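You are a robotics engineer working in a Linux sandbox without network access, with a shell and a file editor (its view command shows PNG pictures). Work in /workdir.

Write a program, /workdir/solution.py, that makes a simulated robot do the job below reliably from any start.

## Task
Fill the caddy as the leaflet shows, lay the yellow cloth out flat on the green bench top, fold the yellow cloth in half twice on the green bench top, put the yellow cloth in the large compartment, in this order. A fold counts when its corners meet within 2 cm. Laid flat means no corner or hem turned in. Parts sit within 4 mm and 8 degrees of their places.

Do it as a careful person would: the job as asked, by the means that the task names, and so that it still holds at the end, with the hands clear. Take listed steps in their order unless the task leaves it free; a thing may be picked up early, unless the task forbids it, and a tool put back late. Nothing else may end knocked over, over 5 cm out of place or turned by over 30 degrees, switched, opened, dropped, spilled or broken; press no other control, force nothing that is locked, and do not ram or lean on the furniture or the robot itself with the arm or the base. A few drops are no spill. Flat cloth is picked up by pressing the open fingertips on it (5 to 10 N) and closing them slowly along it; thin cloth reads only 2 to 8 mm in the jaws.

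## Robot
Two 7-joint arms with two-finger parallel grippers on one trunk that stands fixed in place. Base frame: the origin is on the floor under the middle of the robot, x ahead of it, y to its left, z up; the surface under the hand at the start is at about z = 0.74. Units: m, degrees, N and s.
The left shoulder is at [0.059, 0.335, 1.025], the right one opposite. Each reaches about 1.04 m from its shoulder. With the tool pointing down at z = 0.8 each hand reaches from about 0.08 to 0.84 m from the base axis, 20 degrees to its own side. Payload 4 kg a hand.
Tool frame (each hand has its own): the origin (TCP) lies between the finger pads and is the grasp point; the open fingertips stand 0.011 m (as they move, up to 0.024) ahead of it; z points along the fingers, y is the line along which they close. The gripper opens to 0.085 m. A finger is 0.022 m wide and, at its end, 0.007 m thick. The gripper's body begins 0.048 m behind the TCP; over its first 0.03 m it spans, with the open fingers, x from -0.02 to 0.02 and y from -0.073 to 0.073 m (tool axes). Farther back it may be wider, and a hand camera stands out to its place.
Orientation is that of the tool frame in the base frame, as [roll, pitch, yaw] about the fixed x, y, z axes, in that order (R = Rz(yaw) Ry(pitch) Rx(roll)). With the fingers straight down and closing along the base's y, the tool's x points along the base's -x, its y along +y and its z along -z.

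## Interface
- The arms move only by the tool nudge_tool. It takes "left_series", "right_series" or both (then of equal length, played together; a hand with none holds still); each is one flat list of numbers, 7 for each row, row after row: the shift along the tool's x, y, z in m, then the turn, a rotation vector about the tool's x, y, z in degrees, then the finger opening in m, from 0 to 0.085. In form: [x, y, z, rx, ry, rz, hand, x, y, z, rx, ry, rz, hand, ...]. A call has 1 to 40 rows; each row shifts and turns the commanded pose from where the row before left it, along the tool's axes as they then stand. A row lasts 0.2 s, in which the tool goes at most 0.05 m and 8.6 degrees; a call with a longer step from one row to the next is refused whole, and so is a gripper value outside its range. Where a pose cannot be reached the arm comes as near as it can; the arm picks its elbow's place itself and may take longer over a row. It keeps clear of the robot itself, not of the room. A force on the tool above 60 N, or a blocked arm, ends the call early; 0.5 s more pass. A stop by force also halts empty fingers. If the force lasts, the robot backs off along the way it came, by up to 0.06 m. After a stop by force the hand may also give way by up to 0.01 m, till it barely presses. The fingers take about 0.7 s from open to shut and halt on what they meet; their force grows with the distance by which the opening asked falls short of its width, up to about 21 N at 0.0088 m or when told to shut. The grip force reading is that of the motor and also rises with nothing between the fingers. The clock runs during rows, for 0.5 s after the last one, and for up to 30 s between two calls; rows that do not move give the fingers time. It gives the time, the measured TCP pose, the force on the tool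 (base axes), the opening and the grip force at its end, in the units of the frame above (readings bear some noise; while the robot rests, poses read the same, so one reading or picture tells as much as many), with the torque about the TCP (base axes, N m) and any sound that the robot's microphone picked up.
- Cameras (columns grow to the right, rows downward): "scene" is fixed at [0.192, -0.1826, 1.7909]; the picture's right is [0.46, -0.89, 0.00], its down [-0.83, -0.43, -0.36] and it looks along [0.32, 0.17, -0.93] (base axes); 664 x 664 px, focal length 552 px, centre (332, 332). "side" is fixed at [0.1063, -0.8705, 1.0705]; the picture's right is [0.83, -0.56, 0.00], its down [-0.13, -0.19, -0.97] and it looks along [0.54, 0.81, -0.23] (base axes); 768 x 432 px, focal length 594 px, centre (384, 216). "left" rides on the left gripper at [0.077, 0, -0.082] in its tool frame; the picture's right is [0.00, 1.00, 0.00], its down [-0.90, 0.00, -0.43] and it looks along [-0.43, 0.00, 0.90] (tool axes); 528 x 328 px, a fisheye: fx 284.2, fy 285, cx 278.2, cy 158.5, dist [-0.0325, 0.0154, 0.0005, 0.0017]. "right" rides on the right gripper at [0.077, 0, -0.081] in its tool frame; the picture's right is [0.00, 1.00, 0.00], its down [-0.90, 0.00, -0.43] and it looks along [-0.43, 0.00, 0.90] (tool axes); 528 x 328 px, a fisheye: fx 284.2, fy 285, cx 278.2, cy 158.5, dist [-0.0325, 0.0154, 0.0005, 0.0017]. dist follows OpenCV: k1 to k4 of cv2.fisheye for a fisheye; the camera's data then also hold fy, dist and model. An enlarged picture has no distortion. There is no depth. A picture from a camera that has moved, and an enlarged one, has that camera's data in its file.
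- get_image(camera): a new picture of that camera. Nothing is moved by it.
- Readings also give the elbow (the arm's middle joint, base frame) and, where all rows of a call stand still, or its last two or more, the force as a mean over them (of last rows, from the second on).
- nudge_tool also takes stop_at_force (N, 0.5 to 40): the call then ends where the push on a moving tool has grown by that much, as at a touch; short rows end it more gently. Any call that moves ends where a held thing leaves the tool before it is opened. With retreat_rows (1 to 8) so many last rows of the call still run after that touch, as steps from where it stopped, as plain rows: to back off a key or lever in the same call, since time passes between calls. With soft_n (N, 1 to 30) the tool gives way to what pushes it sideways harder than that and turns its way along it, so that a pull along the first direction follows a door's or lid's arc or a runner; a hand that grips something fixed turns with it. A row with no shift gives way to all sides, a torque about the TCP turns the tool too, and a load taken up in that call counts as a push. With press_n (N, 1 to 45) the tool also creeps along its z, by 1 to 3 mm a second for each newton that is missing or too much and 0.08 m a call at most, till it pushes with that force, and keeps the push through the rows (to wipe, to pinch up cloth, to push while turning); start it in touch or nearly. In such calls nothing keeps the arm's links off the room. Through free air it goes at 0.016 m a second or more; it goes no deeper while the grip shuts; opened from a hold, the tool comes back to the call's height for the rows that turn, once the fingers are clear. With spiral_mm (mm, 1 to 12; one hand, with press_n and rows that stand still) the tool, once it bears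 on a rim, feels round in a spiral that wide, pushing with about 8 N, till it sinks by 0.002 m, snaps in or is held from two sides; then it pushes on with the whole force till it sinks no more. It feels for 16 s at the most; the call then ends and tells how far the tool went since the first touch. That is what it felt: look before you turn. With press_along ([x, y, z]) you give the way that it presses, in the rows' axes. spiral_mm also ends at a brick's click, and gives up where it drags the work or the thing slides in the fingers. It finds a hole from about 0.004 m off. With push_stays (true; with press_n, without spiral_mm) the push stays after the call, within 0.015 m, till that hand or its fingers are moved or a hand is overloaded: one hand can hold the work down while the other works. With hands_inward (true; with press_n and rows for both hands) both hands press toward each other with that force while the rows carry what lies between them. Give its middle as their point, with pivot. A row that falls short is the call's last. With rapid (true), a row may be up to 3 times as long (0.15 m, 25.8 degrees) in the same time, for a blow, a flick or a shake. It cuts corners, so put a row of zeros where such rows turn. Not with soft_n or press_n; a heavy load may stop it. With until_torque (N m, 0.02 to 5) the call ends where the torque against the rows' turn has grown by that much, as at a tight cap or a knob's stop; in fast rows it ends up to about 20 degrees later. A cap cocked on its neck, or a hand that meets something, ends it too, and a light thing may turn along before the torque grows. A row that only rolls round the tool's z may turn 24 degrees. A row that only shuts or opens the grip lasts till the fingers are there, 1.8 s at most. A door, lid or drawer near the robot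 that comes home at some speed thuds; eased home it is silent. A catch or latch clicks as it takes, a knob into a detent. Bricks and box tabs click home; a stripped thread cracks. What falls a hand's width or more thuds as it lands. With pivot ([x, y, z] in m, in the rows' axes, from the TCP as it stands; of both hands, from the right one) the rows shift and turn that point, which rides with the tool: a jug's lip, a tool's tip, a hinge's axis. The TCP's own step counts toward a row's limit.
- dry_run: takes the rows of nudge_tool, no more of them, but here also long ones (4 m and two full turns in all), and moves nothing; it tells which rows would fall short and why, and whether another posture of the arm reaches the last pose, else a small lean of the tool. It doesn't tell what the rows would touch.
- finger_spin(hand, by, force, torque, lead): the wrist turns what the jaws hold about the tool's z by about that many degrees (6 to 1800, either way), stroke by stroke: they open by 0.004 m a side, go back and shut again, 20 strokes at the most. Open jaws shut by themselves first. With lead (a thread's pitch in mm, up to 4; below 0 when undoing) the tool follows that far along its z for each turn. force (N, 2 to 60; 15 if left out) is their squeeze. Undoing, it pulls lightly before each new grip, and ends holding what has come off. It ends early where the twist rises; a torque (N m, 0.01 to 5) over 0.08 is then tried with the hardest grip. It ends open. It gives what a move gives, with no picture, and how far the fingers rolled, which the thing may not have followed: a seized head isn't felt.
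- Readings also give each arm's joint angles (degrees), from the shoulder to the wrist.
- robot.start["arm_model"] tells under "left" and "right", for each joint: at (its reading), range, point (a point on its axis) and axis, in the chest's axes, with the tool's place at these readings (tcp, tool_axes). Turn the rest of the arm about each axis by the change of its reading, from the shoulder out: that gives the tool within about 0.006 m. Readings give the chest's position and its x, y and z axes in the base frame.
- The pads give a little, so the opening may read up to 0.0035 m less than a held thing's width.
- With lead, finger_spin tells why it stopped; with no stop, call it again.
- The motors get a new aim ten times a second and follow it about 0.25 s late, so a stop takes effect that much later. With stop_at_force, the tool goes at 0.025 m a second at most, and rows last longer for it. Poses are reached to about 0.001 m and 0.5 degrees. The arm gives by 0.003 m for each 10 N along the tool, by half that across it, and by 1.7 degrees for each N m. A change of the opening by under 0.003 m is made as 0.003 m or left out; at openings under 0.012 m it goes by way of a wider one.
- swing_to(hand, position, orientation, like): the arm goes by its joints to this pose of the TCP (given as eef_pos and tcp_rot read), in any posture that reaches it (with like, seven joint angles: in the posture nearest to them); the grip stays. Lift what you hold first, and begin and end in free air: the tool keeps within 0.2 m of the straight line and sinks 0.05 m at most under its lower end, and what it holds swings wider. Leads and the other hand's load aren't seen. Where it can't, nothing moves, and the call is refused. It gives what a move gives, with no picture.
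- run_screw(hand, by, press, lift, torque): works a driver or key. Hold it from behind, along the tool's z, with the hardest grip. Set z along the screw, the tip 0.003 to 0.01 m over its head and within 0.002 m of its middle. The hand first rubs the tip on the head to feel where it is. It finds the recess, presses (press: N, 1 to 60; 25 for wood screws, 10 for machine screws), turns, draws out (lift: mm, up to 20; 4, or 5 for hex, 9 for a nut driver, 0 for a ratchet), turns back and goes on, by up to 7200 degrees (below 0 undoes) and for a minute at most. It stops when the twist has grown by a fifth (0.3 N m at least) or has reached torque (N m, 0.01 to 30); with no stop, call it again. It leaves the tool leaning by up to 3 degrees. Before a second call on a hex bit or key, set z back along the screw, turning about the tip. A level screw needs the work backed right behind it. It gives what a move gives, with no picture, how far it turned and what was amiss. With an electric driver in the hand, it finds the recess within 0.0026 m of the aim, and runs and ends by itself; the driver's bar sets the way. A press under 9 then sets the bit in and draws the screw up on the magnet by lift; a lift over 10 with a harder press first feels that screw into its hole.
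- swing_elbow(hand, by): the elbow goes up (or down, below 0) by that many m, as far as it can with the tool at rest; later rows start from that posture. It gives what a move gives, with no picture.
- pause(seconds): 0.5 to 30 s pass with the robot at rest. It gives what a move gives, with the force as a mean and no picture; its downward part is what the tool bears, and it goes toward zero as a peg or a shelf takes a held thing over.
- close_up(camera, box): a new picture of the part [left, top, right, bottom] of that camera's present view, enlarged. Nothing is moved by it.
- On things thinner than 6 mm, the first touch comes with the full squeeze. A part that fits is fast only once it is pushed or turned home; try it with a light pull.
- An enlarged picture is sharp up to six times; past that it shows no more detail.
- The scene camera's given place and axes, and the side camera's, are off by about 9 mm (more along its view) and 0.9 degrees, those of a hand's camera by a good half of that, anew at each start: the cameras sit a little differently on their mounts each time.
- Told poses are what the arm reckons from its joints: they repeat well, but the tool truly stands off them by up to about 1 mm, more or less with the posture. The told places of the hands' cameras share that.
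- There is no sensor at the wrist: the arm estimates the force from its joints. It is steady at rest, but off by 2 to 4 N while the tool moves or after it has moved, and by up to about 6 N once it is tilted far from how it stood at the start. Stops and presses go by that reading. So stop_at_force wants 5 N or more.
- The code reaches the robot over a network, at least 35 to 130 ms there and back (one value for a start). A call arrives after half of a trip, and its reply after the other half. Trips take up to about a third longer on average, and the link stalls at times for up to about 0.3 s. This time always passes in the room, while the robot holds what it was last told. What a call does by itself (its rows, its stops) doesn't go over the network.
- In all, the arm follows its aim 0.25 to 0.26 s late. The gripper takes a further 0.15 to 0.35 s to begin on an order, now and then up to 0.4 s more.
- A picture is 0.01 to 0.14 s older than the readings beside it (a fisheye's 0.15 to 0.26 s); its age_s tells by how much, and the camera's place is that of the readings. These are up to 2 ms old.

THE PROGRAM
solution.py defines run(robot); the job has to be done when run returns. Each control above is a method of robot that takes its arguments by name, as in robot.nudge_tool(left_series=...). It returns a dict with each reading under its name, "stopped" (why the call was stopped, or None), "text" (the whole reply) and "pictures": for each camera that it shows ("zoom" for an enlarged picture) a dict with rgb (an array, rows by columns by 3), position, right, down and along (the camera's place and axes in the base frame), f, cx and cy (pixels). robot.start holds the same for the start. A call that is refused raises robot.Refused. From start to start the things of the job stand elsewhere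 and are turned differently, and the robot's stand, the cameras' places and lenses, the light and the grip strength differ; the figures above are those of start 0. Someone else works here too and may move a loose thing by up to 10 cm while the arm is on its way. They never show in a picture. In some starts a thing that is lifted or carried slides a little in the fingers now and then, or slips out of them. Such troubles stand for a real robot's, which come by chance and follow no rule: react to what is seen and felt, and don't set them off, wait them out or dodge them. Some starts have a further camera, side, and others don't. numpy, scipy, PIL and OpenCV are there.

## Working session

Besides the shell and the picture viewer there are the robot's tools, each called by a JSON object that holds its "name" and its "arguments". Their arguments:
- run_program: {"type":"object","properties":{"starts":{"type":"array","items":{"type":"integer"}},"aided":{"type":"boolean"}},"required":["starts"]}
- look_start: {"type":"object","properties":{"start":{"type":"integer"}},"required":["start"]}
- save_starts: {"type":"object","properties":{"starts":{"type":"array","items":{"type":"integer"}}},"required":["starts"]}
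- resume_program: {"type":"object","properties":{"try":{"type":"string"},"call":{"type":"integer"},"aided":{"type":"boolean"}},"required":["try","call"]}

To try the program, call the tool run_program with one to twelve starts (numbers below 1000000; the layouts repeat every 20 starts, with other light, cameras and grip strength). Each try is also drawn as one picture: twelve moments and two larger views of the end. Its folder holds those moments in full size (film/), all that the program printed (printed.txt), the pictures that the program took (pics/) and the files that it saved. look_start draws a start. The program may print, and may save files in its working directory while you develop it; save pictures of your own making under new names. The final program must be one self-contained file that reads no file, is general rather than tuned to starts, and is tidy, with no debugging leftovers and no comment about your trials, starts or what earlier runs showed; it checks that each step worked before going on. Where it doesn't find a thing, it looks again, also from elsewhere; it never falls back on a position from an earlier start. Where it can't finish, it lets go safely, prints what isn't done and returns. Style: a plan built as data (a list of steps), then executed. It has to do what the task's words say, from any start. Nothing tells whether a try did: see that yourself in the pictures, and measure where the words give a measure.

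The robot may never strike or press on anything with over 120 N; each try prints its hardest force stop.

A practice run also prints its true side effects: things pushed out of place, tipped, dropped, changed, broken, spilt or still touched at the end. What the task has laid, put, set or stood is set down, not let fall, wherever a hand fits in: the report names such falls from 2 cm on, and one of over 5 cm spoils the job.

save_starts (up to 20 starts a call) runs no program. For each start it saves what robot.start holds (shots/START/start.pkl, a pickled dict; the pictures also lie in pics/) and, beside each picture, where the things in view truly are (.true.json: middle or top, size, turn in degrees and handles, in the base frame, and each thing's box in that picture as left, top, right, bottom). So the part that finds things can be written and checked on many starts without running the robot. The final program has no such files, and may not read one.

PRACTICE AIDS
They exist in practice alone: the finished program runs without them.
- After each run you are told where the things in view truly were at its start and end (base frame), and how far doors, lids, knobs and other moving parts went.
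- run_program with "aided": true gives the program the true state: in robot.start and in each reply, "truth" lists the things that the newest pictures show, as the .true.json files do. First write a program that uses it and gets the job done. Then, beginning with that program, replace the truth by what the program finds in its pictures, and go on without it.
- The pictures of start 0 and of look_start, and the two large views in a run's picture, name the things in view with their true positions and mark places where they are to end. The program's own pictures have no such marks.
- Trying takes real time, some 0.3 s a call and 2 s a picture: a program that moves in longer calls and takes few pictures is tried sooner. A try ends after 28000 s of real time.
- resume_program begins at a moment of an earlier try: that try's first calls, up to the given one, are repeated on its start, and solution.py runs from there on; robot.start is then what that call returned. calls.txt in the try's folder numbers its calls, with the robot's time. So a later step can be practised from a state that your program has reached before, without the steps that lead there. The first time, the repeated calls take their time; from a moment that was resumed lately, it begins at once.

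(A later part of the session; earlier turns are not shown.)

```bash
cd /workdir/dev; cat src/30_sight.py src/40_things.py
```

```text
def align(pairings, guess, moved, reach, stiffness=0.0):
    """Refines parameters so that model edges fall on the edges found.

    `pairings` holds (view, model points, pixels, normals, weights); `moved(x, view, points)` projects the model.
    Returns the parameters and how far each edge point is still off.
    """
    def misses(x):
        return np.concatenate([np.sum((moved(x, view, points) - pixels) * normals, -1) * weights
                               for view, points, pixels, normals, weights in pairings])

    result = least_squares(lambda x: np.concatenate([misses(x), (x - guess) * np.maximum(stiffness, 1e-3)]), guess,
                           loss="cauchy", f_scale=max(0.4, reach / 6), x_scale=0.01, max_nfev=15)
    return result.x, np.abs(misses(result.x))


CAMERA_PLACE = np.array([0.077, 0.0, -0.081])
CAMERA_AXES = {"right": [0.0, 1.0, 0.0], "down": [-0.9028, 0.0, -0.4301], "along": [-0.4301, 0.0, 0.9028]}
MIDDLE_BOX = (130, 0, 426, 296)
FINGER_BOXES = {-1: (70, 180, 218, 328), 1: (338, 180, 486, 328)}
# Edges of the wide open finger pad on the tool's +y side: two ends in mm, the brighter side, samples.
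PAD_EDGES = (
    ((10.89, 44.40, -24.32), (11.07, 44.31, 5.68), (0, 1, 0), 16),
    ((10.89, 49.54, -24.32), (11.01, 49.44, -4.32), (0, -1, 0), 10),
    ((10.88, 45.20, -25.88), (10.88, 48.20, -25.88), (0, 0, 1), 6),
    ((-11.11, 42.80, -24.18), (-10.94, 42.79, 4.82), (0, -1, 0), 16),
    ((-5.90, 42.50, 10.79), (6.10, 42.49, 10.71), (0, -1, 0), 8),
)


def edge_model(edges):
    """Points, tangents and brighter sides along straight edges that are given in mm."""
    rows = [(point / 1000, unit(np.subtract(end, start)), bright)
            for start, end, bright, count in edges for point in np.linspace(start, end, count)]
    return np.array(rows).transpose(1, 0, 2)


def find_mount(pictures):
    """How a hand camera sits on its mount, from pictures [(side of the finger, picture)] of its own pads."""
    shots = []
    for side, picture in pictures:
        view = View({**picture, **CAMERA_AXES, "position": CAMERA_PLACE})
        shots.append((view, 16 * np.sqrt(view.rgb.astype(np.float32).mean(-1)), edge_model(PAD_EDGES) * [1, side, 1]))
    shifts = block(*(np.arange(-span, span, step) for span, step in ((0.012, 8e-4), (0.012, 8e-4), (0.022, 0.002))))
    scores = 0.0
    for view, image, (points, tangents, bright) in shots:
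        soft, pixels = cv2.GaussianBlur(image, (0, 0), 2.5), view.project(points)
        normals = across(unit(view.project(points + 1e-3 * tangents) - pixels))
        normals *= 4 * np.sign(np.sum(normals * (view.project(points + 1e-3 * bright) - pixels), -1))[:, None]
        moved = view.project(points - (shifts @ view.axes.T)[:, None])
        scores = scores + np.clip(sample(soft, moved + normals) - sample(soft, moved - normals), -25, 25).sum(1)
    mount = np.concatenate([shifts[np.argmax(scores)], np.zeros(3)])
    for reach in (10, 6, 3, 2):
        pairings = []
        for view, image, model in shots:
            pixels, normals, steps = snap_to_edges(view.remount(mount), image, *model, reach)
            pairings.append((view, model[0], pixels, normals, steps > 2))
        mount, _ = align(pairings, mount, lambda x, view, points: view.remount(x).project(points), reach, 20.0)
    return mount


def hand_blocks(opening):
    """Convex lumps, in the tool frame, that cover the fingers and the gripper's body."""
    half, tip = opening / 2, fingertip(opening)
    yield block((-0.032, 0.032), (-0.04, 0.04), (-0.075, -0.067))
    for mirror in ([1, 1, 1], [1, -1, 1]):
        pad = block((-0.012, 0.012), (half - 0.001, half + 0.008), (tip - 0.04, tip + 0.001))
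        back = block((-0.012, 0.012), (half, half + 0.016), (tip - 0.045, tip - 0.009))
        knuckle = block((-0.015, 0.015), (half - 0.002, half + 0.034), (tip - 0.06, tip - 0.038))
        root = block((-0.02, 0.02), (0.002, 0.05), (-0.07,))
        yield from (np.vstack([pad, back]) * mirror, np.vstack([knuckle, root]) * mirror)


class HandView(View):
    """A hand camera's view: `tint` has its colours as shares of the bench's green, `clear` is 0 on the hand."""

    def __init__(self, picture, mount, green, pose, lumps):
        super().__init__({**picture, "position": pose.pos + pose.axes @ CAMERA_PLACE}, mount)
        self.tint = (self.rgb + np.float32(4)) / green
        self.clear = np.ones(self.rgb.shape[:2], np.float32)
        self.hide(pose.pos + lump @ pose.axes.T for lump in lumps)

    def hide(self, lumps):
        """Blanks out convex lumps, each given by points on it."""
        for lump in lumps:
            cv2.fillConvexPoly(self.clear, cv2.convexHull(np.int32(np.round(self.project(lump)))), 0.0)

    def sees(self, points):
        pixels, ahead = self.project(points), unit(points - self.origin) @ self.axes[:, 2]
        return self.contains(pixels) & (sample(self.clear, pixels) > 0.99) & (ahead > 0.3)

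    def redness(self, green_weight):
        return self.tint[..., 0] - green_weight * self.tint[..., 1]

    def green_at(self, points):
        tint = sample(self.tint, self.project(points))
        return tint[..., 0] < 1.16 * tint[..., 1]


class Eye:
    """A hand's camera."""

    def __init__(self, rig, arm):
        self.robot, self.arm = rig.robot, arm
        self.mount, self.green = np.zeros(6), None

    def picture(self, box=None):
        if box is None:
            return self.robot.get_image(camera=self.arm.side)["pictures"][self.arm.side]
        return self.robot.close_up(camera=self.arm.side, box=[float(v) for v in box])["pictures"]["zoom"]

    def finger_pictures(self):
        return [(side, self.picture(box)) for side, box in FINGER_BOXES.items()]

    def calibrate(self, finger_pictures, bench_pictures):
        self.mount = find_mount(finger_pictures)
        colours = np.concatenate([cv2.blur(picture["rgb"], (3, 3)).reshape(-1, 3) for picture in bench_pictures])
        green = (colours[:, 1] > 1.1 * colours[:, 0]) & (colours[:, 1] > 1.05 * colours[:, 2]) & (colours[:, 1] > 40)
        if green.mean() < 0.03:
            raise Trouble("the green bench top is not in sight")
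        self.green = np.median(colours[green], axis=0).astype(np.float32) + 4

    def view(self, picture, pose, opening, held=()):
        return HandView(picture, self.mount, self.green, pose, [*hand_blocks(opening), *held])

    def look(self, box=MIDDLE_BOX, held=()):
        return self.view(self.picture(box), self.arm.pose, self.arm.width, held)


def viewing_pose(target, distance, heading, pitch=0.0):
    """The pose in which the hand's camera has the target in the middle of the free part of its picture."""
    pose = Pose(np.zeros(3), heading, lean_toward(toward(heading), pitch))
    return pose.shifted(target - pose.axes @ (distance * unit([-0.3, 0.0, 0.95]) + CAMERA_PLACE))


class Chart:
    """Views laid onto a level plane, each cell from the view that shows it best; columns run along x.

    `red` and `blue` are log ratios to green and `light` is the log brightness; all are zero on the bare bench.
    """

    def __init__(self, views, z, centre, reach, cell):
        self.cell, self.corner = cell, np.asarray(centre)[:2] - reach
        columns, rows = np.int32(np.broadcast_to(reach, 2) * 2 / cell) + 1
        self.points = self.corner + cell * np.dstack(np.meshgrid(np.arange(columns), np.arange(rows)))
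        self.tint = np.ones((rows, columns, 3), np.float32)
        best, points = np.zeros((rows, columns)), at_height(self.points, z)
        for view in views:
            merit = unit(view.origin - points)[..., 2] * view.sees(points) * view.focal[0] ** 0.1
            soft = cv2.GaussianBlur(view.tint, (0, 0), max(0.5, 0.4 * cell * view.focal[0] / (view.origin[2] - z)))
            self.tint[merit > best] = sample(soft, view.project(points))[merit > best]
            best = np.maximum(best, merit)
        self.seen = best > 0
        self.red, self.blue, self.light = self.tones(0.7)

    def tones(self, blur):
        red, green, blue = np.log(cv2.GaussianBlur(self.tint, (0, 0), blur) + 1e-3).transpose(2, 0, 1)
        return red - green, blue - green, green

    def cells(self, points):
        return (np.asarray(points)[..., :2] - self.corner) / self.cell

    def read(self, layer, points):
        return sample(np.float32(layer), self.cells(points))

    def outlines(self, mask):
        """The outlines of a mask's patches in base coordinates, the largest first."""
        found, _ = cv2.findContours(np.uint8(mask), cv2.RETR_EXTERNAL, cv2.CHAIN_APPROX_NONE)
        return [self.corner + self.cell * line[:, 0] for line in sorted(found, key=cv2.contourArea, reverse=True)]

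    def filled(self, outline):
        return cv2.fillPoly(np.zeros(self.seen.shape, np.uint8), [np.int32(np.round(self.cells(outline)))], 1) > 0

    def gaps(self, mask):
        """The distance from each cell to the mask, below zero inside it."""
        outside, inside = (cv2.distanceTransform(np.uint8(part), cv2.DIST_L2, 5) for part in (~mask, mask))
        return np.clip(outside - inside, -2000, 2000) * self.cell

    def opened(self, mask, width):
        size = int(width / self.cell) | 1
        disc = cv2.getStructuringElement(cv2.MORPH_ELLIPSE, (size, size))
        return cv2.morphologyEx(np.uint8(mask), cv2.MORPH_OPEN, disc) > 0

    def best_fit(self, inside, around, size, margin, step):
        """The score and Spot of the rectangle with the most `inside` evidence in it and `around` evidence about it."""
        half = int((np.hypot(*size[:2]) / 2 + margin[1]) / self.cell) + 1
        offsets = self.cell * np.dstack(np.meshgrid(*[np.arange(-half, half + 1)] * 2))
        best = (-np.inf, None)
        for yaw in np.arange(0, 180, step):
            gap = Spot(np.zeros(2), yaw).gap(offsets, size)
            zones = ((inside, gap < 0), (around, (gap > margin[0]) & (gap < margin[1])))
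            score = sum(cv2.filter2D(np.float32(evidence), -1, np.float32(zone / zone.sum()),
                                     borderType=cv2.BORDER_CONSTANT) for evidence, zone in zones)
            peak = np.unravel_index(np.argmax(score), score.shape)
            if score[peak] > best[0]:
                best = (float(score[peak]), Spot(self.points[peak], float(yaw)))
        return best


def bounding(outline):
    """The Spot of the least rectangle round an outline, turned along its length, and its size."""
    centre, size, yaw = cv2.minAreaRect(np.float32(outline))
    return Spot(np.array(centre), yaw if size[0] >= size[1] else yaw + 90), np.array([max(size), min(size)])


def hull(points):
    return cv2.convexHull(np.float32(points))[:, 0].astype(float)


def area(outline):
    return cv2.contourArea(np.float32(outline))
# ---------------------------------------------------------------- the things of the job

def likeness(chart, colour, blur=0.0025):
    """How like a colour (red, blue, light) each cell is, from 0 to 1."""
    tones = np.minimum(np.dstack(chart.tones(blur / chart.cell)), (0.85, 1.0, 1.0))
    return np.exp(-0.5 * np.sum(((tones - colour) / (0.15, 0.11, 0.5)) ** 2, -1)) * chart.seen


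def is_green(chart):
    return chart.seen & (chart.red < 0.13) & (np.abs(chart.blue) < 0.13)


def is_yellow(chart):
    """The cloth: deep yellow, with the paler sheen that borders on it."""
    deep = chart.opened(chart.seen & (chart.blue < -0.5) & (chart.red > 0.2), 0.005)
    return (chart.gaps(deep) < 0.008) & chart.seen & (chart.red > 0.2) & (chart.blue < -0.27) if deep.any() else deep


CADDY_SIZE = (0.22774, 0.34374)
CADDY_WALL = 0.00574
CADDY_FLOOR = BENCH + 0.006
CADDY_TOP = BENCH + 0.030
CADDY_WOOD = (0.51, -0.19, -0.1)
COMPARTMENT = (np.array([0.0, 0.0585]), (0.212, 0.210))


def wall_edges(inset):
    """The top edges of the caddy's walls, outer (inset 0) or inner, with the side on which the wall's top lies."""
    x, y = np.multiply(CADDY_SIZE, 500) - inset * 1000
    z, turn = CADDY_TOP * 1000, 1 if inset else -1
    return edge_model([edge for s in (1, -1) for edge in (
        ((s * x, 10 - y, z), (s * x, y - 10, z), (s * turn, 0, 0), 40),
        ((10 - x, s * y, z), (x - 10, s * y, z), (0, s * turn, 0), 26))])


def spot_of(x):
    return Spot(x[:2], np.degrees(x[2]))


def shows_caddy(views, spot):
    """Whether the side walls and the end walls both show where they should, with the green bench beyond them."""
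    points, tangents, inward = wall_edges(0.0)
    ends, seen, found = np.abs(tangents[:, 0]) > 0.5, 0, 0
    points, tangents, inward = spot.place(points), tangents @ spin(spot.yaw).T, inward @ spin(spot.yaw).T
    for view in views:
        pixels, _, steps = snap_to_edges(view, view.redness(0.5), points, tangents, inward, 2)
        beyond = view.green_at(points - 0.005 * inward) | view.green_at(at_height(points - 0.006 * inward, BENCH))
        seen = seen + view.sees(points)
        found = found + (view.sees(points) & beyond & (steps > 0.03) & (length(pixels - view.project(points)) < 1.2))
    return all(found[walls].sum() >= max(6, 0.4 * seen[walls].sum()) for walls in (ends, ~ends))


def fit_caddy(views, spot, reaches=(8, 6, 3, 2)):
    """The caddy's place from the edges of its walls' tops, or None if they are not there."""
    x = np.array([*spot.xy, np.radians(spot.yaw)])
    for reach in reaches:
        model = wall_edges(0.0) if reach > 5 else np.hstack([wall_edges(0.0), wall_edges(CADDY_WALL)])
        spot, pairings = spot_of(x), []
        for view in views:
            image = view.redness(1.0 if reach > 5 else 0.5)
            tangents, inward = model[1:] @ spin(spot.yaw).T
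            pixels, normals, steps = snap_to_edges(view, image, spot.place(model[0]), tangents, inward, reach)
            good = (steps > 0.03) & view.sees(spot.place(model[0]))
            pairings.append((view, model[0][good], pixels[good], normals[good], 1.0))
        x, _ = align(pairings, x, lambda x, view, points: view.project(spot_of(x).place(points)), reach)
    return spot_of(x) if shows_caddy(views, spot_of(x)) else None


def find_caddy(views, centre, reach, leaflet):
    """The caddy's Spot, turned so that its pockets lie toward -y, or None."""
    chart = Chart(views, CADDY_TOP, centre, reach, 0.004)
    wood = likeness(chart, CADDY_WOOD) * (leaflet.gap(chart.points) > 0)
    score, spot = chart.best_fit(wood, is_green(chart), CADDY_SIZE, (0.004, 0.025), 3)
    spot = fit_caddy(views, spot) if score > 1.0 else None
    if spot is None:
        return None
    floor = Chart(views, CADDY_FLOOR, spot.xy, 0.21, 0.001)
    lines = cv2.GaussianBlur(floor.light, (0, 0), 4) - floor.light
    half = block(np.arange(-0.08, 0.081, 0.002), np.arange(-0.15, -0.07, 0.002), [0.0])
    ends = [replace(spot, yaw=spot.yaw + turn) for turn in (0, 180)]
    return max(ends, key=lambda end: np.abs(floor.read(lines, end.place(half))).mean())


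def rounded(size, radius, z):
    """Points round a rectangle with rounded corners, at a height."""
    rays = np.array([toward(angle) for angle in np.arange(7.5, 360, 15)])
    return at_height(np.sign(rays) * (np.asarray(size) / 2 - radius) + radius * rays, z)


@dataclass(frozen=True, eq=False)
class Part:
    """A part as the leaflet shows it. Its outline is that of a `body` with clean edges and of rough `bristles`."""
    name: str
    size: tuple
    colour: tuple           # of its top
    underside: tuple        # the colour of its foot
    seat: tuple             # x, y and turn of its place in the caddy
    rim: float              # height of what it has to go between
    tips: float             # height of the fingertips above its foot when it is held
    gauge: float            # the opening when it is held
    body: tuple             # length, width, corner radius, lower and upper height
    bristles: tuple = ()
    quarters: int = 0       # how many quarter turns it has fallen over
    doubt: float = 0.0      # how unsure the gauge is

    @property
    def round(self):
        return self.size[0] == self.size[1] and self.quarters != 1

    @property
    def shape(self):
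        """Points of its convex outline, and the weight that each deserves in a fit."""
        solids = [(solid, weight) for solid, weight in ((self.body, 1.0), (self.bristles, 0.15)) if solid]
        rings = [(rounded(solid[:2], solid[2], z), weight) for solid, weight in solids for z in solid[3:]]
        points = np.vstack([ring for ring, _ in rings]) - UP * self.size[2 - self.quarters % 2] / 2
        points = points @ turn_matrix([-self.quarters * np.pi / 2, 0.0, 0.0]).T + UP * self.size[2] / 2
        return points, np.repeat([weight for _, weight in rings], 24)

    def fallen(self, quarters):
        """The part as it lies on its side (1), with its foot toward -y, or upside down (2)."""
        size = (self.size[0], self.size[2], self.size[1]) if quarters == 1 else self.size
        return replace(self, size=size, tips=max(size[2] - 0.016, 0.001), gauge=size[1], quarters=quarters, doubt=0.004)

    def seat_in(self, caddy):
        return Spot(caddy.place(self.seat[:2]), caddy.yaw + self.seat[2])


WALNUT = (0.58, -0.05, -0.5)
DIVIDER = Part("divider", (0.214, 0.008, 0.036), (0.46, -0.01, -0.6), WALNUT, (0.0, -0.052, 0),
               0.024, 0.016, 0.008, (0.214, 0.008, 0.001, 0.001, 0.0355))
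CREAM_BRUSH = Part("cream brush", (0.12, 0.035, 0.038), (0.41, -0.2, -0.4), WALNUT, (-0.030, -0.089, 0),
                   0.008, 0.026, 0.031, (0.12, 0.035, 0.008, 0.003, 0.012), (0.110, 0.029, 0.002, 0.036))
BLACK_BRUSH = replace(CREAM_BRUSH, name="black brush", colour=(0.39, 0.06, -1.6), seat=(-0.030, -0.140, 0))
DAUBER = Part("dauber", (0.036, 0.036, 0.036), (0.58, -0.21, -0.87), (0.5, -0.22, 0.1), (0.068, -0.089, 90),
              0.008, 0.022, 0.031, (0.036, 0.036, 0.018, 0.001, 0.012), (0.031, 0.031, 0.0155, 0.035))
TIN = Part("red tin", (0.036, 0.036, 0.024), (0.85, 0.1, -0.4), (0.25, 0.05, 0.0), (0.068, -0.140, 90),
           0.008, 0.012, 0.0355, (0.036, 0.036, 0.018, 0.014, 0.022))
PARTS = (DIVIDER, CREAM_BRUSH, BLACK_BRUSH, DAUBER, TIN)


def silhouette(view, points, weights, placed):
    """Samples along a convex shape's outline in a view: points, placed tangents and weights."""
    pixels = view.project(placed)
    ring = cv2.convexHull(np.float32(pixels), returnPoints=False).ravel()
    rows = []
    for a, b in zip(ring, np.roll(ring, -1)):
        count = int(np.ceil(length(pixels[a] - pixels[b]) / 6))
        rows += [[*(points[a] + share * (points[b] - points[a])), *unit(placed[b] - placed[a]), min(weights[[a, b]])]
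                 for share in (np.arange(count) + 0.5) / count]
    rows = np.array(rows)
    return rows[:, :3], rows[:, 3:6], rows[:, 6]


def fit_outline(view, part, guess, place, reaches, stiffness=0.0):
    """Fits `place(x, points)` of a part to its outline against the green bench; returns x and the share that fits."""
    image, x = 0.7 * view.redness(1.4), np.array(guess, float)
    shape, trust = part.shape
    for reach in reaches:
        points, tangents, weights = silhouette(view, shape, trust, place(x, shape))
        placed = place(x, points)
        inward = np.cross(tangents, placed - view.origin)
        inward = unit(inward * np.sum(inward * (place(x, shape).mean(0) - placed), -1)[:, None])
        pixels, normals, steps = snap_to_edges(view, image, placed, tangents, inward, reach)
        seen = view.sees(placed)
        good = seen & (steps > 0.012)
        if good.sum() < 6:
            return x, 0.0
        pairing = (view, points[good], pixels[good], normals[good], weights[good] if reach < 8 else 1.0)
        x, misses = align([pairing], x, lambda x, view, points: view.project(place(x, points)), reach, stiffness)
    return x, np.sum(misses < 1.5) / seen.sum()


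def fit_part(view, part, spot, reaches=(14, 8, 4, 3)):
    """The Spot of a part that stands on the bench near a guess, and the share of its outline that fits."""
    x, share = fit_outline(view, part, [*spot.xy, np.radians(spot.yaw)],
                           lambda x, points: spot_of(x).place(points) + BENCH * UP, reaches, (0, 0, 1.0))
    return spot_of(x), share


def make_out(view, part, guess):
    """How a part lies near a guess: (the part as it lies, its Spot, how well its outline and its colours fit)."""
    options = []
    for lie in (part, part.fallen(1)) + (() if part is DIVIDER else (part.fallen(2),)):
        chart = Chart([view], BENCH + lie.size[2] - 0.003, guess.xy, lie.size[0] / 2 + 0.03, 0.001)
        faces = [(likeness(chart, colour, 0.0015), block(np.linspace(-0.2, 0.2, 7) * lie.size[0], [y * lie.size[1]], [0.0]))
                 for colour, y in zip((part.colour, part.colour, part.underside, part.underside)[lie.quarters:], (0.22, -0.33))]
        for turn in range(0, 360, 360 if lie.quarters != 1 else 30 if part.round else 180):
            spot, share = fit_part(view, lie, replace(guess, yaw=guess.yaw + turn), (24, 14, 8, 4, 3))
            spot = spot if share > 0.3 else replace(guess, yaw=guess.yaw + turn)
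            options.append((lie, spot, share, np.mean([chart.read(like, spot.place(line)) for like, line in faces])))
    log('  make_out',[(o[0].quarters,round(o[1].yaw),round(o[2],2),round(float(o[3]),2)) for o in sorted(options,key=lambda o:-o[2]-2*o[3])[:4]])
    return max(options, key=lambda option: option[2] + 2 * option[3])


LEAFLET_TOP = BENCH + 0.27


class Patch:
    """A flat outline on the bench, which may be empty."""

    def __init__(self, chart, mask):
        self.chart, self.gaps = chart, chart.gaps(mask) - 1.0

    def gap(self, points):
        return self.chart.read(self.gaps, points) + 1.0

    def middle(self, otherwise):
        """The point that lies deepest in it."""
        deepest = np.unravel_index(np.argmin(self.gaps), self.gaps.shape)
        return self.chart.points[deepest] if self.gaps[deepest] < -1.0 else otherwise


class Bench:
    """What is known of the bench top and of the things on it."""

    def __init__(self, views):
        chart = Chart(views, BENCH, (0.62, 0.0), np.array([0.55, 0.9]), 0.003)
        greens = chart.outlines(chart.opened(is_green(chart), 0.012))
        if not greens or area(greens[0]) < 0.2:
            raise Trouble("the green bench top is not in sight")
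        self.top, self.size = bounding(np.vstack([line for line in greens if area(line) > 0.02]))
        self.reach = np.abs(spin(self.top.yaw)[:2, :2]) @ self.size / 2 + 0.02
        white = (chart.red > 0.15) & (chart.red < 0.45) & (chart.blue > 0.0) & (chart.light > -0.35)
        sheets = [line for line in chart.outlines(chart.opened(white & (self.inset(chart.points) > 0.015), 0.007))
                  if area(line) > 0.002]
        self.leaflet = Patch(chart, chart.filled(hull(np.vstack(sheets))) if sheets else np.zeros_like(white))
        self.caddy, self.cloth = None, None
        self.spots, self.seated = {}, []        # the parts that stand on the bench, and those that are in their places
        self.update(views)

    def update(self, views, but=None):
        """Finds the caddy, the cloth and the loose parts, leaving out one, anew in views of the whole bench."""
        self.caddy = find_caddy(views, self.top.xy, self.reach, self.leaflet) if self.caddy is None else (
            fit_caddy(views, self.caddy) or find_caddy(views, self.top.xy, self.reach, self.leaflet))
        if self.caddy is None:
            raise Trouble("the caddy is not in sight")
        chart = Chart(views, BENCH + 0.01, self.top.xy, self.reach, 0.0025)
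        self.cloth = Patch(chart, is_yellow(chart) & (self.inset(chart.points) > 0) & (self.leaflet.gap(chart.points) > 0.004))
        self.spots = {}
        for part in PARTS:
            if part is not but and part not in self.seated:
                if (spot := self.search(views, part, self.top.xy, self.reach, 0.0025)) is not None:
                    self.spots[part] = spot

    def inset(self, points):
        """How far points lie within the bench's edges."""
        return -self.top.gap(points, self.size)

    def left_end(self):
        """The middle of the bench's left end, as a Spot that points out."""
        turn = max((0, 90, 180, 270), key=lambda turn: toward(self.top.yaw + turn)[1])
        return Spot(self.top.place(toward(turn) * self.size / 2), self.top.yaw + turn)

    def room(self, points, but=None):
        """The distance from points to the nearest thing, leaving out one part or the cloth."""
        gaps = [self.leaflet.gap(points), self.caddy.gap(points, CADDY_SIZE)]
        gaps += [spot.gap(points, part.size) for part, spot in self.spots.items() if part is not but]
        return np.min(gaps + ([] if but is self.cloth else [self.cloth.gap(points)]), axis=0)

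    def height(self, points):
        """How high above the bench the known things stand at these points."""
        gap = self.caddy.gap(points, CADDY_SIZE)
        within = np.where(self.compartment_room(points) > 0, CADDY_FLOOR, CADDY_FLOOR + TIN.rim)
        heights = [np.where(gap < -CADDY_WALL - 0.002, within - BENCH, (gap < 0.002) * (CADDY_TOP - BENCH)),
                   0.012 * (self.cloth.gap(points) < 0)]
        heights += [(spot.gap(points, part.size) < 0.002) * part.size[2] for part, spot in self.spots.items()]
        heights += [(part.seat_in(self.caddy).gap(points, part.size) < 0.001) * (part.size[2] + CADDY_FLOOR - BENCH)
                    for part in self.seated]
        return np.max(heights, axis=0)

    def compartment_room(self, points):
        """How far points lie within the large compartment."""
        return -replace(self.caddy, xy=self.caddy.place(COMPARTMENT[0])).gap(points, COMPARTMENT[1])

    def hand_room(self, pose):
        """How far a hand in this pose keeps from the leaflet, which leans back."""
        centres, radii = pose.pos + HAND_BALLS[:, :3] @ pose.axes.T, HAND_BALLS[:, 3]
        gaps = self.leaflet.gap(centres - np.outer(centres[:, 2] - BENCH, [0.35, 0.0, 0.0]))
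        return float(np.min(np.maximum(gaps, centres[:, 2] - LEAFLET_TOP) - radii))

    def search(self, views, part, centre, reach, cell):
        """The Spot on the open bench top that looks most like a part, or None."""
        chart = Chart(views, BENCH + part.size[2] - 0.004, centre, reach, cell)
        like = likeness(chart, part.colour, 0.0025 if part.bristles else 0.001)
        like *= (self.inset(chart.points) > -0.02) & (self.leaflet.gap(chart.points) > 0) & ~is_yellow(chart)
        like *= self.caddy.gap(chart.points, CADDY_SIZE) > 0.002
        foreign = np.float32(~is_green(chart) & ~is_yellow(chart) & (self.inset(chart.points) > 0))
        core = np.maximum(np.subtract(part.size[:2], 0.01), 0.006)
        step = 180 if part.round else 3 if part is DIVIDER else 10
        score, spot = chart.best_fit(like, -0.6 * np.maximum(like, 0.7 * foreign), core, (0.014, 0.026), step)
        return spot if score > 0.3 else None

    def strays(self, views, centre, reach, cell):
        """Outlines of what lies on the bench and is none of the known things, the largest first."""
        caddy = block(*(np.linspace(-0.5, 0.5, 5) * (side + 0.006) for side in CADDY_SIZE), (BENCH, CADDY_TOP + 0.002))
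        lumps = [self.caddy.place(caddy)]
        lumps += [part.seat_in(self.caddy).place(1.1 * part.shape[0]) + CADDY_FLOOR * UP for part in self.seated]
        lumps += [spot.place(1.1 * part.shape[0]) + BENCH * UP for part, spot in self.spots.items()]
        for view in views:
            view.hide(lumps)
        chart = Chart(views, BENCH + 0.02, centre, reach, cell)
        foreign = chart.seen & ~is_green(chart) & ~is_yellow(chart) & (self.leaflet.gap(chart.points) > 0.005)
        foreign &= self.inset(chart.points) > 0.012
        return [line for line in chart.outlines(chart.opened(foreign, 0.006)) if area(line) > 0.0002]
```

```bash
cd /workdir/dev; cat src/50_workplace.py src/55_handling.py src/58_retrieving.py
```

```text
# ---------------------------------------------------------------- the arms at the bench

CRUISE = BENCH + 0.13


class Workplace:
    """The arms, their cameras and what these have shown of the bench."""

    def __init__(self, robot):
        self.rig = Rig(robot)
        self.arms = list(self.rig.arms.values())
        self.eyes = {arm: Eye(self.rig, arm) for arm in self.arms}
        self.bench = None

    @staticmethod
    def stations(arm, shift=(0.0, 0.0)):
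        """Poses from which an arm sees its half of the bench, the inner one first."""
        targets = [at_height(np.add((0.5, arm.sign * y), shift), BENCH) for y in (0.16, 0.5)]
        return [viewing_pose(target, 0.47, arm.sign * 90, -16) for target in targets]

    def reach(self, arm, pose, **options):
        """Takes an empty hand to a pose, by the joints where rows cannot get it there."""
        for _ in range(2):
            if any(map(arm.can_run, arm.routes(pose, CRUISE))):
                stopped = self.rig.travel(arm, pose, CRUISE, **options)
            elif (joints := arm.posture(pose, 3)) is None:
                raise Mishap(f"the {arm.side} arm does not reach {np.round(pose.pos, 3)}")
            else:
                self.rig.go(arm, arm.raised(arm.aim, CRUISE), **options)
                stopped = self.rig.swing(arm, pose, joints)
            if not stopped and length(arm.pose.pos - pose.pos) < 0.01:
                return
            if stopped and not let_slip(stopped):
                break
        raise Mishap(f"the {arm.side} hand did not get to {np.round(pose.pos, 3)}")

    def park(self, arm):
        """Takes a hand out of the way and eases its arm's posture."""
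        home = Pose(arm.around(arm.sign * 47, 0.40, 1.02), arm.sign * 110)
        if length(arm.aim.pos - home.pos) > 0.02:
            self.reach(arm, home, speed=0.24)
        if arm.strained:
            log('  relax',arm.side,np.degrees(arm.joints).round())
            self.rig.swing(arm, home, arm.posture(home))

    def withdraw(self, arm):
        """Opens the fingers a little and draws them back from what they held."""
        self.rig.grip({arm: arm.width + 0.007}, 2)
        self.rig.go(arm, arm.aim.shifted(-0.045 * arm.aim.axes[:, 2]), speed=0.12)

    def put_down(self):
        """Lowers whatever a hand still holds till it rests, and lets go of it."""
        for arm in self.arms:
            if arm.opening < 0.001 < arm.width:
                low = arm.aim.at(min(arm.aim.pos[2], BENCH + 0.03))
                log('put down',arm.side,arm.width)
                self.rig.feel(arm, low, low.pos[2])
                self.withdraw(arm)

    def retire(self):
        """Lets go and parks both arms; one that the other holds up goes after it."""
        self.put_down()
        for arm in self.arms + self.arms:
            try:
                self.park(arm)
            except Mishap as mishap:
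                print(f"parking: {mishap}")
                log('MISHAP parking',mishap)

    def get_ready(self):
        """Brings the arms into a known posture, calibrates their cameras and finds everything on the bench."""
        views = []
        for arm in self.arms:
            outer = self.stations(arm)[1]
            self.rig.swing(arm, outer, arm.posture(outer))
        for arm, eye in self.eyes.items():
            shots, fingers = [], []
            for pose in self.stations(arm):
                self.reach(arm, pose, opening=WIDE_OPEN, still=3)
                shots.append((eye.picture(), arm.pose, arm.width))
                fingers += eye.finger_pictures()
            eye.calibrate(fingers, [shot[0] for shot in shots])
            views += [eye.view(*shot) for shot in shots]
        self.bench = Bench(views)
        for arm in self.arms:
            arm.room = self.bench.hand_room

    def survey(self, shift=(0.0, 0.0), but=None):
        """Looks over the whole bench again; returns the views."""
        views = []
        for arm, eye in self.eyes.items():
            self.park(self.rig.other(arm))
            for pose in self.stations(arm, shift):
                self.reach(arm, pose, opening=WIDE_OPEN, still=3, speed=0.24)
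                views.append(eye.look(None))
        self.bench.update(views, but)
        return views

    def sight_caddy(self):
        """Measures anew where the caddy stands; returns a view of it."""
        caddy = self.bench.caddy
        arm = self.rig.left if caddy.xy[1] > 0.0 else self.rig.right
        heading = arm.sign * 100 + wrap(caddy.yaw - arm.sign * 100, 180)
        for _ in range(2):
            view = self.look_at(arm, at_height(self.bench.caddy.xy, CADDY_TOP), 0.4, heading, None)
            found = fit_caddy([view], self.bench.caddy)
            log('caddy',found and offc(found))
            if found is not None:
                self.bench.caddy = found
                break
            self.survey()
        return view

    def viewpoint(self, arm, target, distance, heading):
        """A pose from which an arm sees a target from above, with about this heading, or None."""
        options = itertools.product((0, 30, -30, 60, -60, 90, -90, 135, -135, 180), (0, -15, 12, 24, 36))
        for turn, pitch in sorted(options, key=lambda option: abs(option[0]) / 6 + abs(option[1] + 5)):
            pose = viewing_pose(target, distance, heading + turn, pitch)
            if arm.posture(pose, 10) is not None:
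                return pose
        return None

    def look_at(self, arm, target, distance, heading, box=MIDDLE_BOX):
        pose = self.viewpoint(arm, target, distance, heading)
        if pose is None:
            raise Trouble(f"the {arm.side} hand cannot get a view of {np.round(target, 2)}")
        self.park(self.rig.other(arm))
        if arm.strained:
            self.park(arm)
        self.reach(arm, pose, opening=WIDE_OPEN, still=3, speed=0.24)
        return self.eyes[arm].look(box)
# ---------------------------------------------------------------- handling parts

@dataclass(frozen=True)
class Grasp:
    """How a hand holds a part: pitched about the closing line, and `shift` off its middle toward the camera."""
    arm: Arm
    part: Part
    pitch: float
    shift: float

    def pose(self, spot, foot, roll=0.0):
        """The tool's pose for the part at a Spot that is turned like the hand's heading; `roll` tips it toward -y."""
        tips = [-self.shift, 0.0, self.part.tips + 0.008 * abs(toward(self.pitch)[1])]
        upright = with_tips_at(tips, 0.0, lean_toward((1.0, 0.0), self.pitch), self.part.gauge)
        turn = spin(spot.yaw) @ turn_matrix(np.radians([roll, 0.0, 0.0]))
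        foot += abs(toward(roll)[1]) * self.part.size[1] / 2
        return Pose.from_axes(at_height(spot.xy, foot) + turn @ upright.pos, turn @ upright.axes)

    def centred(self, middle, heading, roll):
        """The tool's pose that has the part's middle at a point."""
        pose = self.pose(Spot(np.zeros(2), heading), 0.0, roll)
        return replace(pose, pos=middle - pose.axes @ self.solid(UP * self.part.size[2] / 2))

    def strain(self, spot, roll):
        """The wrist's angle when it stands the part at a Spot, or None if it cannot."""
        postures = [self.arm.posture(self.pose(spot, BENCH + height, roll)) for height in (0.0, 0.07)]
        return None if any(joints is None for joints in postures) else float(np.degrees(postures[0][6]))

    def ways(self, spot, step, rolls=(0,)):
        """The turns of a Spot, `step` apart, at which it works, each with its roll and its wrist angle."""
        turned = [replace(spot, yaw=spot.yaw + turn) for turn in range(0, 360, step)]
        return [(way, roll, strain) for way in turned for roll in rolls if (strain := self.strain(way, roll)) is not None]

    def least_roll(self, spot, roll):
        """How much of a roll has to stay for the arm to reach a Spot."""
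        return next((roll * share for share in (0.0, 0.3, 0.6) if self.strain(spot, roll * share) is not None), roll)

    def solid(self, points):
        """Points of the held part in the tool's frame."""
        pose = self.pose(Spot(np.zeros(2)), 0.0)
        return (points - pose.pos) @ pose.axes

    def fingers(self, spot, near, far):
        """Points of the ground under the fingers, between these distances from the part's middle line."""
        sides = np.outer((1, -1), np.linspace(near, far, 6)).ravel()
        return spot.place(block(np.array([-0.011, 0.0, 0.011]) - self.shift, sides, [0.0]))

    @property
    def firm(self):
        """Whether the opening tells that the part is between the fingers."""
        slack = 0.0025 + 0.06 * self.part.gauge + self.part.doubt
        return self.arm.width > 0.005 and abs(self.arm.width - self.part.gauge) < slack


class Handler:
    """Grips, carries and sets down parts."""

    PITCHES = (0, 7, -7, 14, -14, 22, -22)

    def __init__(self, place):
        self.place, self.rig, self.bench = place, place.rig, place.bench

    def free_spots(self, part):
        """Spots on the open bench with room for a part and for fingers, those between the arms first."""
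        near = np.array([0.48, 0.0])
        grid = block(np.arange(-0.3, 0.31, 0.03), np.arange(-0.39, 0.4, 0.03), [0.0])[:, :2] + near
        outline = block(np.linspace(-0.5, 0.5, 7) * part.size[0], np.array([-0.5, 0.5]) * part.size[1], [0.0])
        spots = []
        for yaw in (0,) if part.round else (0, 45, 90, 135):
            points = grid[:, None] + Spot(np.zeros(2), yaw).place(outline[:, :2])
            room = np.minimum(self.bench.room(points, but=part), self.bench.inset(points)).min(1)
            spots += [(length(xy - near) - 4 * min(gap, 0.06), Spot(xy, yaw)) for xy, gap in zip(grid, room) if gap > 0.03]
        return [spot for _, spot in sorted(spots, key=lambda pair: pair[0])[:40]]

    def clasp(self, grasp):
        self.rig.grip({grasp.arm: min(grasp.part.size[1], grasp.arm.opening)}, 2)
        self.rig.grip({grasp.arm: 0.0})
        return grasp.firm

    def check_hold(self, grasp):
        if not grasp.firm:
            log('LOST',grasp.arm.width); show(grasp.arm); self.rig.robot.get_image(camera='scene'); log(tr(grasp.part))
            if grasp.arm.width < 0.001:
                self.place.withdraw(grasp.arm)
            raise Mishap("it slipped out of the fingers")

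    def carry(self, grasp, spot, roll=0.0):
        """Carries the held part to just over a Spot."""
        arm = grasp.arm
        line = np.linspace(arm.aim.pos[:2], spot.xy, 20)
        height = 0.085 if self.bench.cloth.gap(line).min() < grasp.part.size[0] / 2 + 0.04 else 0.056
        goal = grasp.pose(spot, BENCH + 0.056, roll)
        level = grasp.pose(spot, BENCH + 0.056, grasp.least_roll(spot, roll))
        stopped = self.rig.travel(arm, level, level.pos[2] + height - 0.056, speed=0.12)
        self.check_hold(grasp)
        stopped = stopped or self.rig.go(arm, goal, speed=0.12, still=2)
        self.check_hold(grasp)
        if stopped:
            raise Mishap("the hand did not get through with it")

    def set_down(self, grasp, spot, roll=0.0):
        arm, pose = grasp.arm, grasp.pose(spot, BENCH, roll)
        self.carry(grasp, spot, roll)
        self.rig.feel(arm, pose.shifted(-0.002 * UP), pose.pos[2])
        self.rig.bear_down(arm, [arm.aim] * (5 + int(grasp.part.doubt / 0.003)), 6)
        log('set',grasp.part.name,round((arm.pose.pos[2]-pose.pos[2])*1000,1),arm.force,arm.width)
        self.check_hold(grasp)
        self.place.withdraw(arm)
class Retriever(Handler):
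    """Finds a part that has gone astray and stands it upright on the open bench."""

    def __init__(self, place):
        super().__init__(place)
        self.noted = None

    def retrieve(self, part, last):
        """Leaves the part among the bench's spots; `last` is the Spot where it was last seen, if any."""
        for spot in self.whereabouts(part, last):
            for _ in range(5):
                found = self.inspect(part, spot)
                if found is None:
                    break
                lie, spot, share = found
                if lie is part and share > 0.65:
                    self.bench.spots[part] = spot
                    return
                spot = self.right(part, lie, spot)
        raise Mishap("it is not in sight")

    # ---- finding

    def whereabouts(self, part, last):
        """Spots on the bench at which the part may be."""
        if last is not None:
            yield last
        if (spot := self.in_caddy(part)) is not None:
            yield self.clear_away(part, spot, CADDY_FLOOR)
        for shift in ((0.0, 0.0), (-0.06, 0.03)):
            views = self.place.survey(shift, but=part)
            for outline in self.bench.strays(views, self.bench.top.xy, self.bench.reach, 0.0025)[:4]:
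                yield bounding(outline)[0]

    def chart_caddy(self):
        view = self.place.sight_caddy()
        return self.bench.caddy, Chart([view], CADDY_TOP, self.bench.caddy.xy, 0.27, 0.0015)

    def note_caddy(self):
        """Keeps a picture of the caddy, against which a part that falls into it will show."""
        self.noted = self.chart_caddy()

    def in_caddy(self, part):
        """The Spot of a part that has come to lie in or on the caddy since that was noted, or None."""
        (was, before), (caddy, now) = self.noted, self.chart_caddy()
        points = was.place(caddy.local(now.points))
        change = np.dstack([before.read(old, points) - new for old, new in zip(before.tones(1.0), now.tones(1.0))])
        change = np.clip(length(change / (0.08, 0.08, 0.25)) - 0.5, 0.0, 1.0)
        change *= now.seen & (before.read(before.seen, points) > 0.99) & ~is_green(now) & ~is_yellow(now)
        change *= caddy.gap(now.points, CADDY_SIZE) < part.size[0] / 2
        score, spot = now.best_fit(change, -0.5 * change, (part.size[0] - 0.008, 0.022), (0.012, 0.026), 6)
        log('REC in caddy?',round(score,2),round(float(caddy.gap(spot.xy,CADDY_SIZE)),3),off(part,spot)); CHANGES.append(change)
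        return spot if score > 0.3 and caddy.gap(spot.xy, CADDY_SIZE) < 0.012 else None

    def inspect(self, part, spot):
        """Looks from close by; returns the part as it lies, its Spot and the share of its outline that fits, or None."""
        target, distance = at_height(spot.xy, BENCH + 0.02), 0.2 + 0.4 * part.size[0]
        arm = self.rig.left if spot.xy[1] > 0 else self.rig.right
        for _ in range(2):
            view = self.place.look_at(arm, target, distance, arm.sign * 100 + wrap(spot.yaw - arm.sign * 100, 180))
            guesses = [bounding(outline)[0] for outline in self.bench.strays([view], spot.xy, 0.2, 0.0015)[:3]]
            if not guesses:
                return None
            lie, spot, share, likeness = max((make_out(view, part, guess) for guess in guesses),
                                             key=lambda option: option[2] + 2 * option[3])
            log('REC inspect',lie.quarters,round(share,2),round(float(likeness),2),off(part,spot),tr(part) and tr(part)['tilt'])
            if length(spot.xy - target[:2]) < 0.04:
                break
            target = at_height(spot.xy, target[2])
        return (lie, spot, share) if likeness > 0.2 else None

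    # ---- righting

    def right(self, part, lie, spot):
        """Brings a part one step nearer to standing on the open bench; returns the Spot where it is left."""
        if lie is part or (self.bench.room(spot.place(lie.shape[0])).min() < 0.008 and lie.quarters == 2):
            return self.clear_away(part, spot, BENCH)
        if part is DIVIDER:
            return self.stand_divider(lie, spot)
        return self.move(lie, spot, BENCH, nod=-68) if lie.round else self.move(lie, spot, BENCH, roll=50)

    def clear_away(self, part, spot, floor):
        """Takes a part, whichever way it lies, to the open bench."""
        lie = part.fallen(2 if part.round else 1)
        return self.move(replace(lie, doubt=0.03), spot, floor)

    def takes(self, lie, spot, floor, shifts):
        """Ways to grip a part with the fingertips above the things next to it, the best first: (Grasp, Spot, opening)."""
        options = []
        for arm, pitch, shift in itertools.product(self.place.arms, self.PITCHES, shifts):
            grasp = Grasp(arm, lie, pitch, shift)
            for (way, _, strain), spare in itertools.product(grasp.ways(spot, 30 if lie.round else 180), (0.034, 0.014)):
                ground = self.bench.height(grasp.fingers(way, lie.size[1] / 2, (lie.size[1] + spare) / 2 + 0.008))
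                tips = max(lie.tips, BENCH + ground.max() + 0.001 - floor)
                cost = 3000 * (tips - lie.tips) + abs(pitch) + 150 * abs(shift - shifts[0]) - 300 * spare + abs(strain) / 50
                options.append((cost, replace(grasp, part=replace(lie, tips=tips)), way, lie.size[1] + spare))
        return [option[1:] for option in sorted(options, key=lambda option: option[0])]

    def landing(self, grasp, spots, roll=0.0):
        """The first of these Spots on which a grasp can set its part down, or None."""
        for spot in spots:
            for way, _, _ in sorted(grasp.ways(spot, 30 if grasp.part.round else 180, (roll,)), key=lambda way: abs(way[2])):
                pose = grasp.pose(way, BENCH, roll)
                if self.bench.room(pose.pos[:2] - np.outer((0.05, 0.1), pose.axes[:2, 2])).min() > 0.04:
                    return way
        return None

    def take(self, grasp, spot, floor, opening):
        arm, pose = grasp.arm, grasp.pose(spot, floor)
        self.place.park(self.rig.other(arm))
        self.place.reach(arm, grasp.pose(spot, floor + 0.07), opening=opening, still=2)
        if self.rig.feel(arm, pose, pose.pos[2]):
            self.rig.go(arm, arm.aim.shifted((fingertip(grasp.part.gauge) - fingertip(opening)) * UP))
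        log('REC take',arm.side,grasp.pitch,grasp.shift,round(grasp.part.tips,3),opening,'short',round(arm.pose.pos[2]-pose.pos[2],3))
        if not self.clasp(grasp):
            raise Mishap("the fingers did not get hold of it")
        log('  width',arm.width)

    def move(self, lie, spot, floor, roll=0.0, nod=0.0):
        """Sets a part down on the open bench, rolled toward its foot or nodding so far that it drops on that side."""
        spots = self.free_spots(lie)
        shifts = (0.0,) if lie.size[0] < 0.1 else np.array([0.0, 0.2, -0.2]) * lie.size[0]
        for grasp, way, opening in self.takes(lie, spot, floor, shifts)[:30]:
            tipped, tilt = replace(grasp, pitch=grasp.pitch + nod), roll * np.sign(toward(way.yaw - spot.yaw)[0])
            if (goal := self.landing(tipped, spots, tilt)) is not None:
                log('REC move',roll,nod,goal.xy,goal.yaw)
                self.take(grasp, way, floor, opening)
                self.set_down(tipped, goal, tilt)
                return goal
        raise Trouble(f"no hand can take the {lie.name} up where it lies")

    def stand_divider(self, lie, spot):
        """Takes the flat divider by its edges and passes it to the other hand, which takes it by its faces."""
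        spots = self.free_spots(DIVIDER)
        for giver, way, opening in self.takes(lie, spot, BENCH, (0.06,))[:12]:
            taker = Grasp(self.rig.other(giver.arm), DIVIDER, 0, 0.04)
            goal = self.landing(taker, spots)
            for x, heading in itertools.product((0.42, 0.38, 0.46), (0, 180)):
                middle, roll = np.array([x, 0.0, BENCH + 0.1]), -45 * giver.arm.sign * toward(heading)[0]
                giving, taking = giver.centred(middle, heading, roll), taker.centred(middle, heading + 180, roll)
                ready = taking.shifted(-0.06 * taking.axes[:, 2])
                if goal and all(arm.posture(pose) is not None
                                for arm, pose in ((giver.arm, giving), (taker.arm, taking), (taker.arm, ready))):
                    log('REC hand over',giver.arm.side,x,heading)
                    self.take(giver, way, BENCH, opening)
                    self.pass_on(giver, giving, taker, (ready, taking))
                    self.set_down(taker, goal)
                    return goal
        raise Trouble("the hands cannot stand the divider up")

    def pass_on(self, giver, giving, taker, approach):
        self.rig.travel(giver.arm, giving, giving.pos[2], speed=0.12)
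        self.check_hold(giver)
        self.place.reach(taker.arm, approach[0], opening=0.036)
        stopped = self.rig.go(taker.arm, approach[1], speed=0.05, still=2)
        log('  taker',stopped,taker.arm.force); self.rig.robot.get_image(camera='scene')
        if stopped or not self.clasp(taker):
            self.place.withdraw(taker.arm)
            self.place.park(taker.arm)
            raise Mishap("the other hand did not get hold of it")
        self.place.withdraw(giver.arm)
        self.place.park(giver.arm)
```

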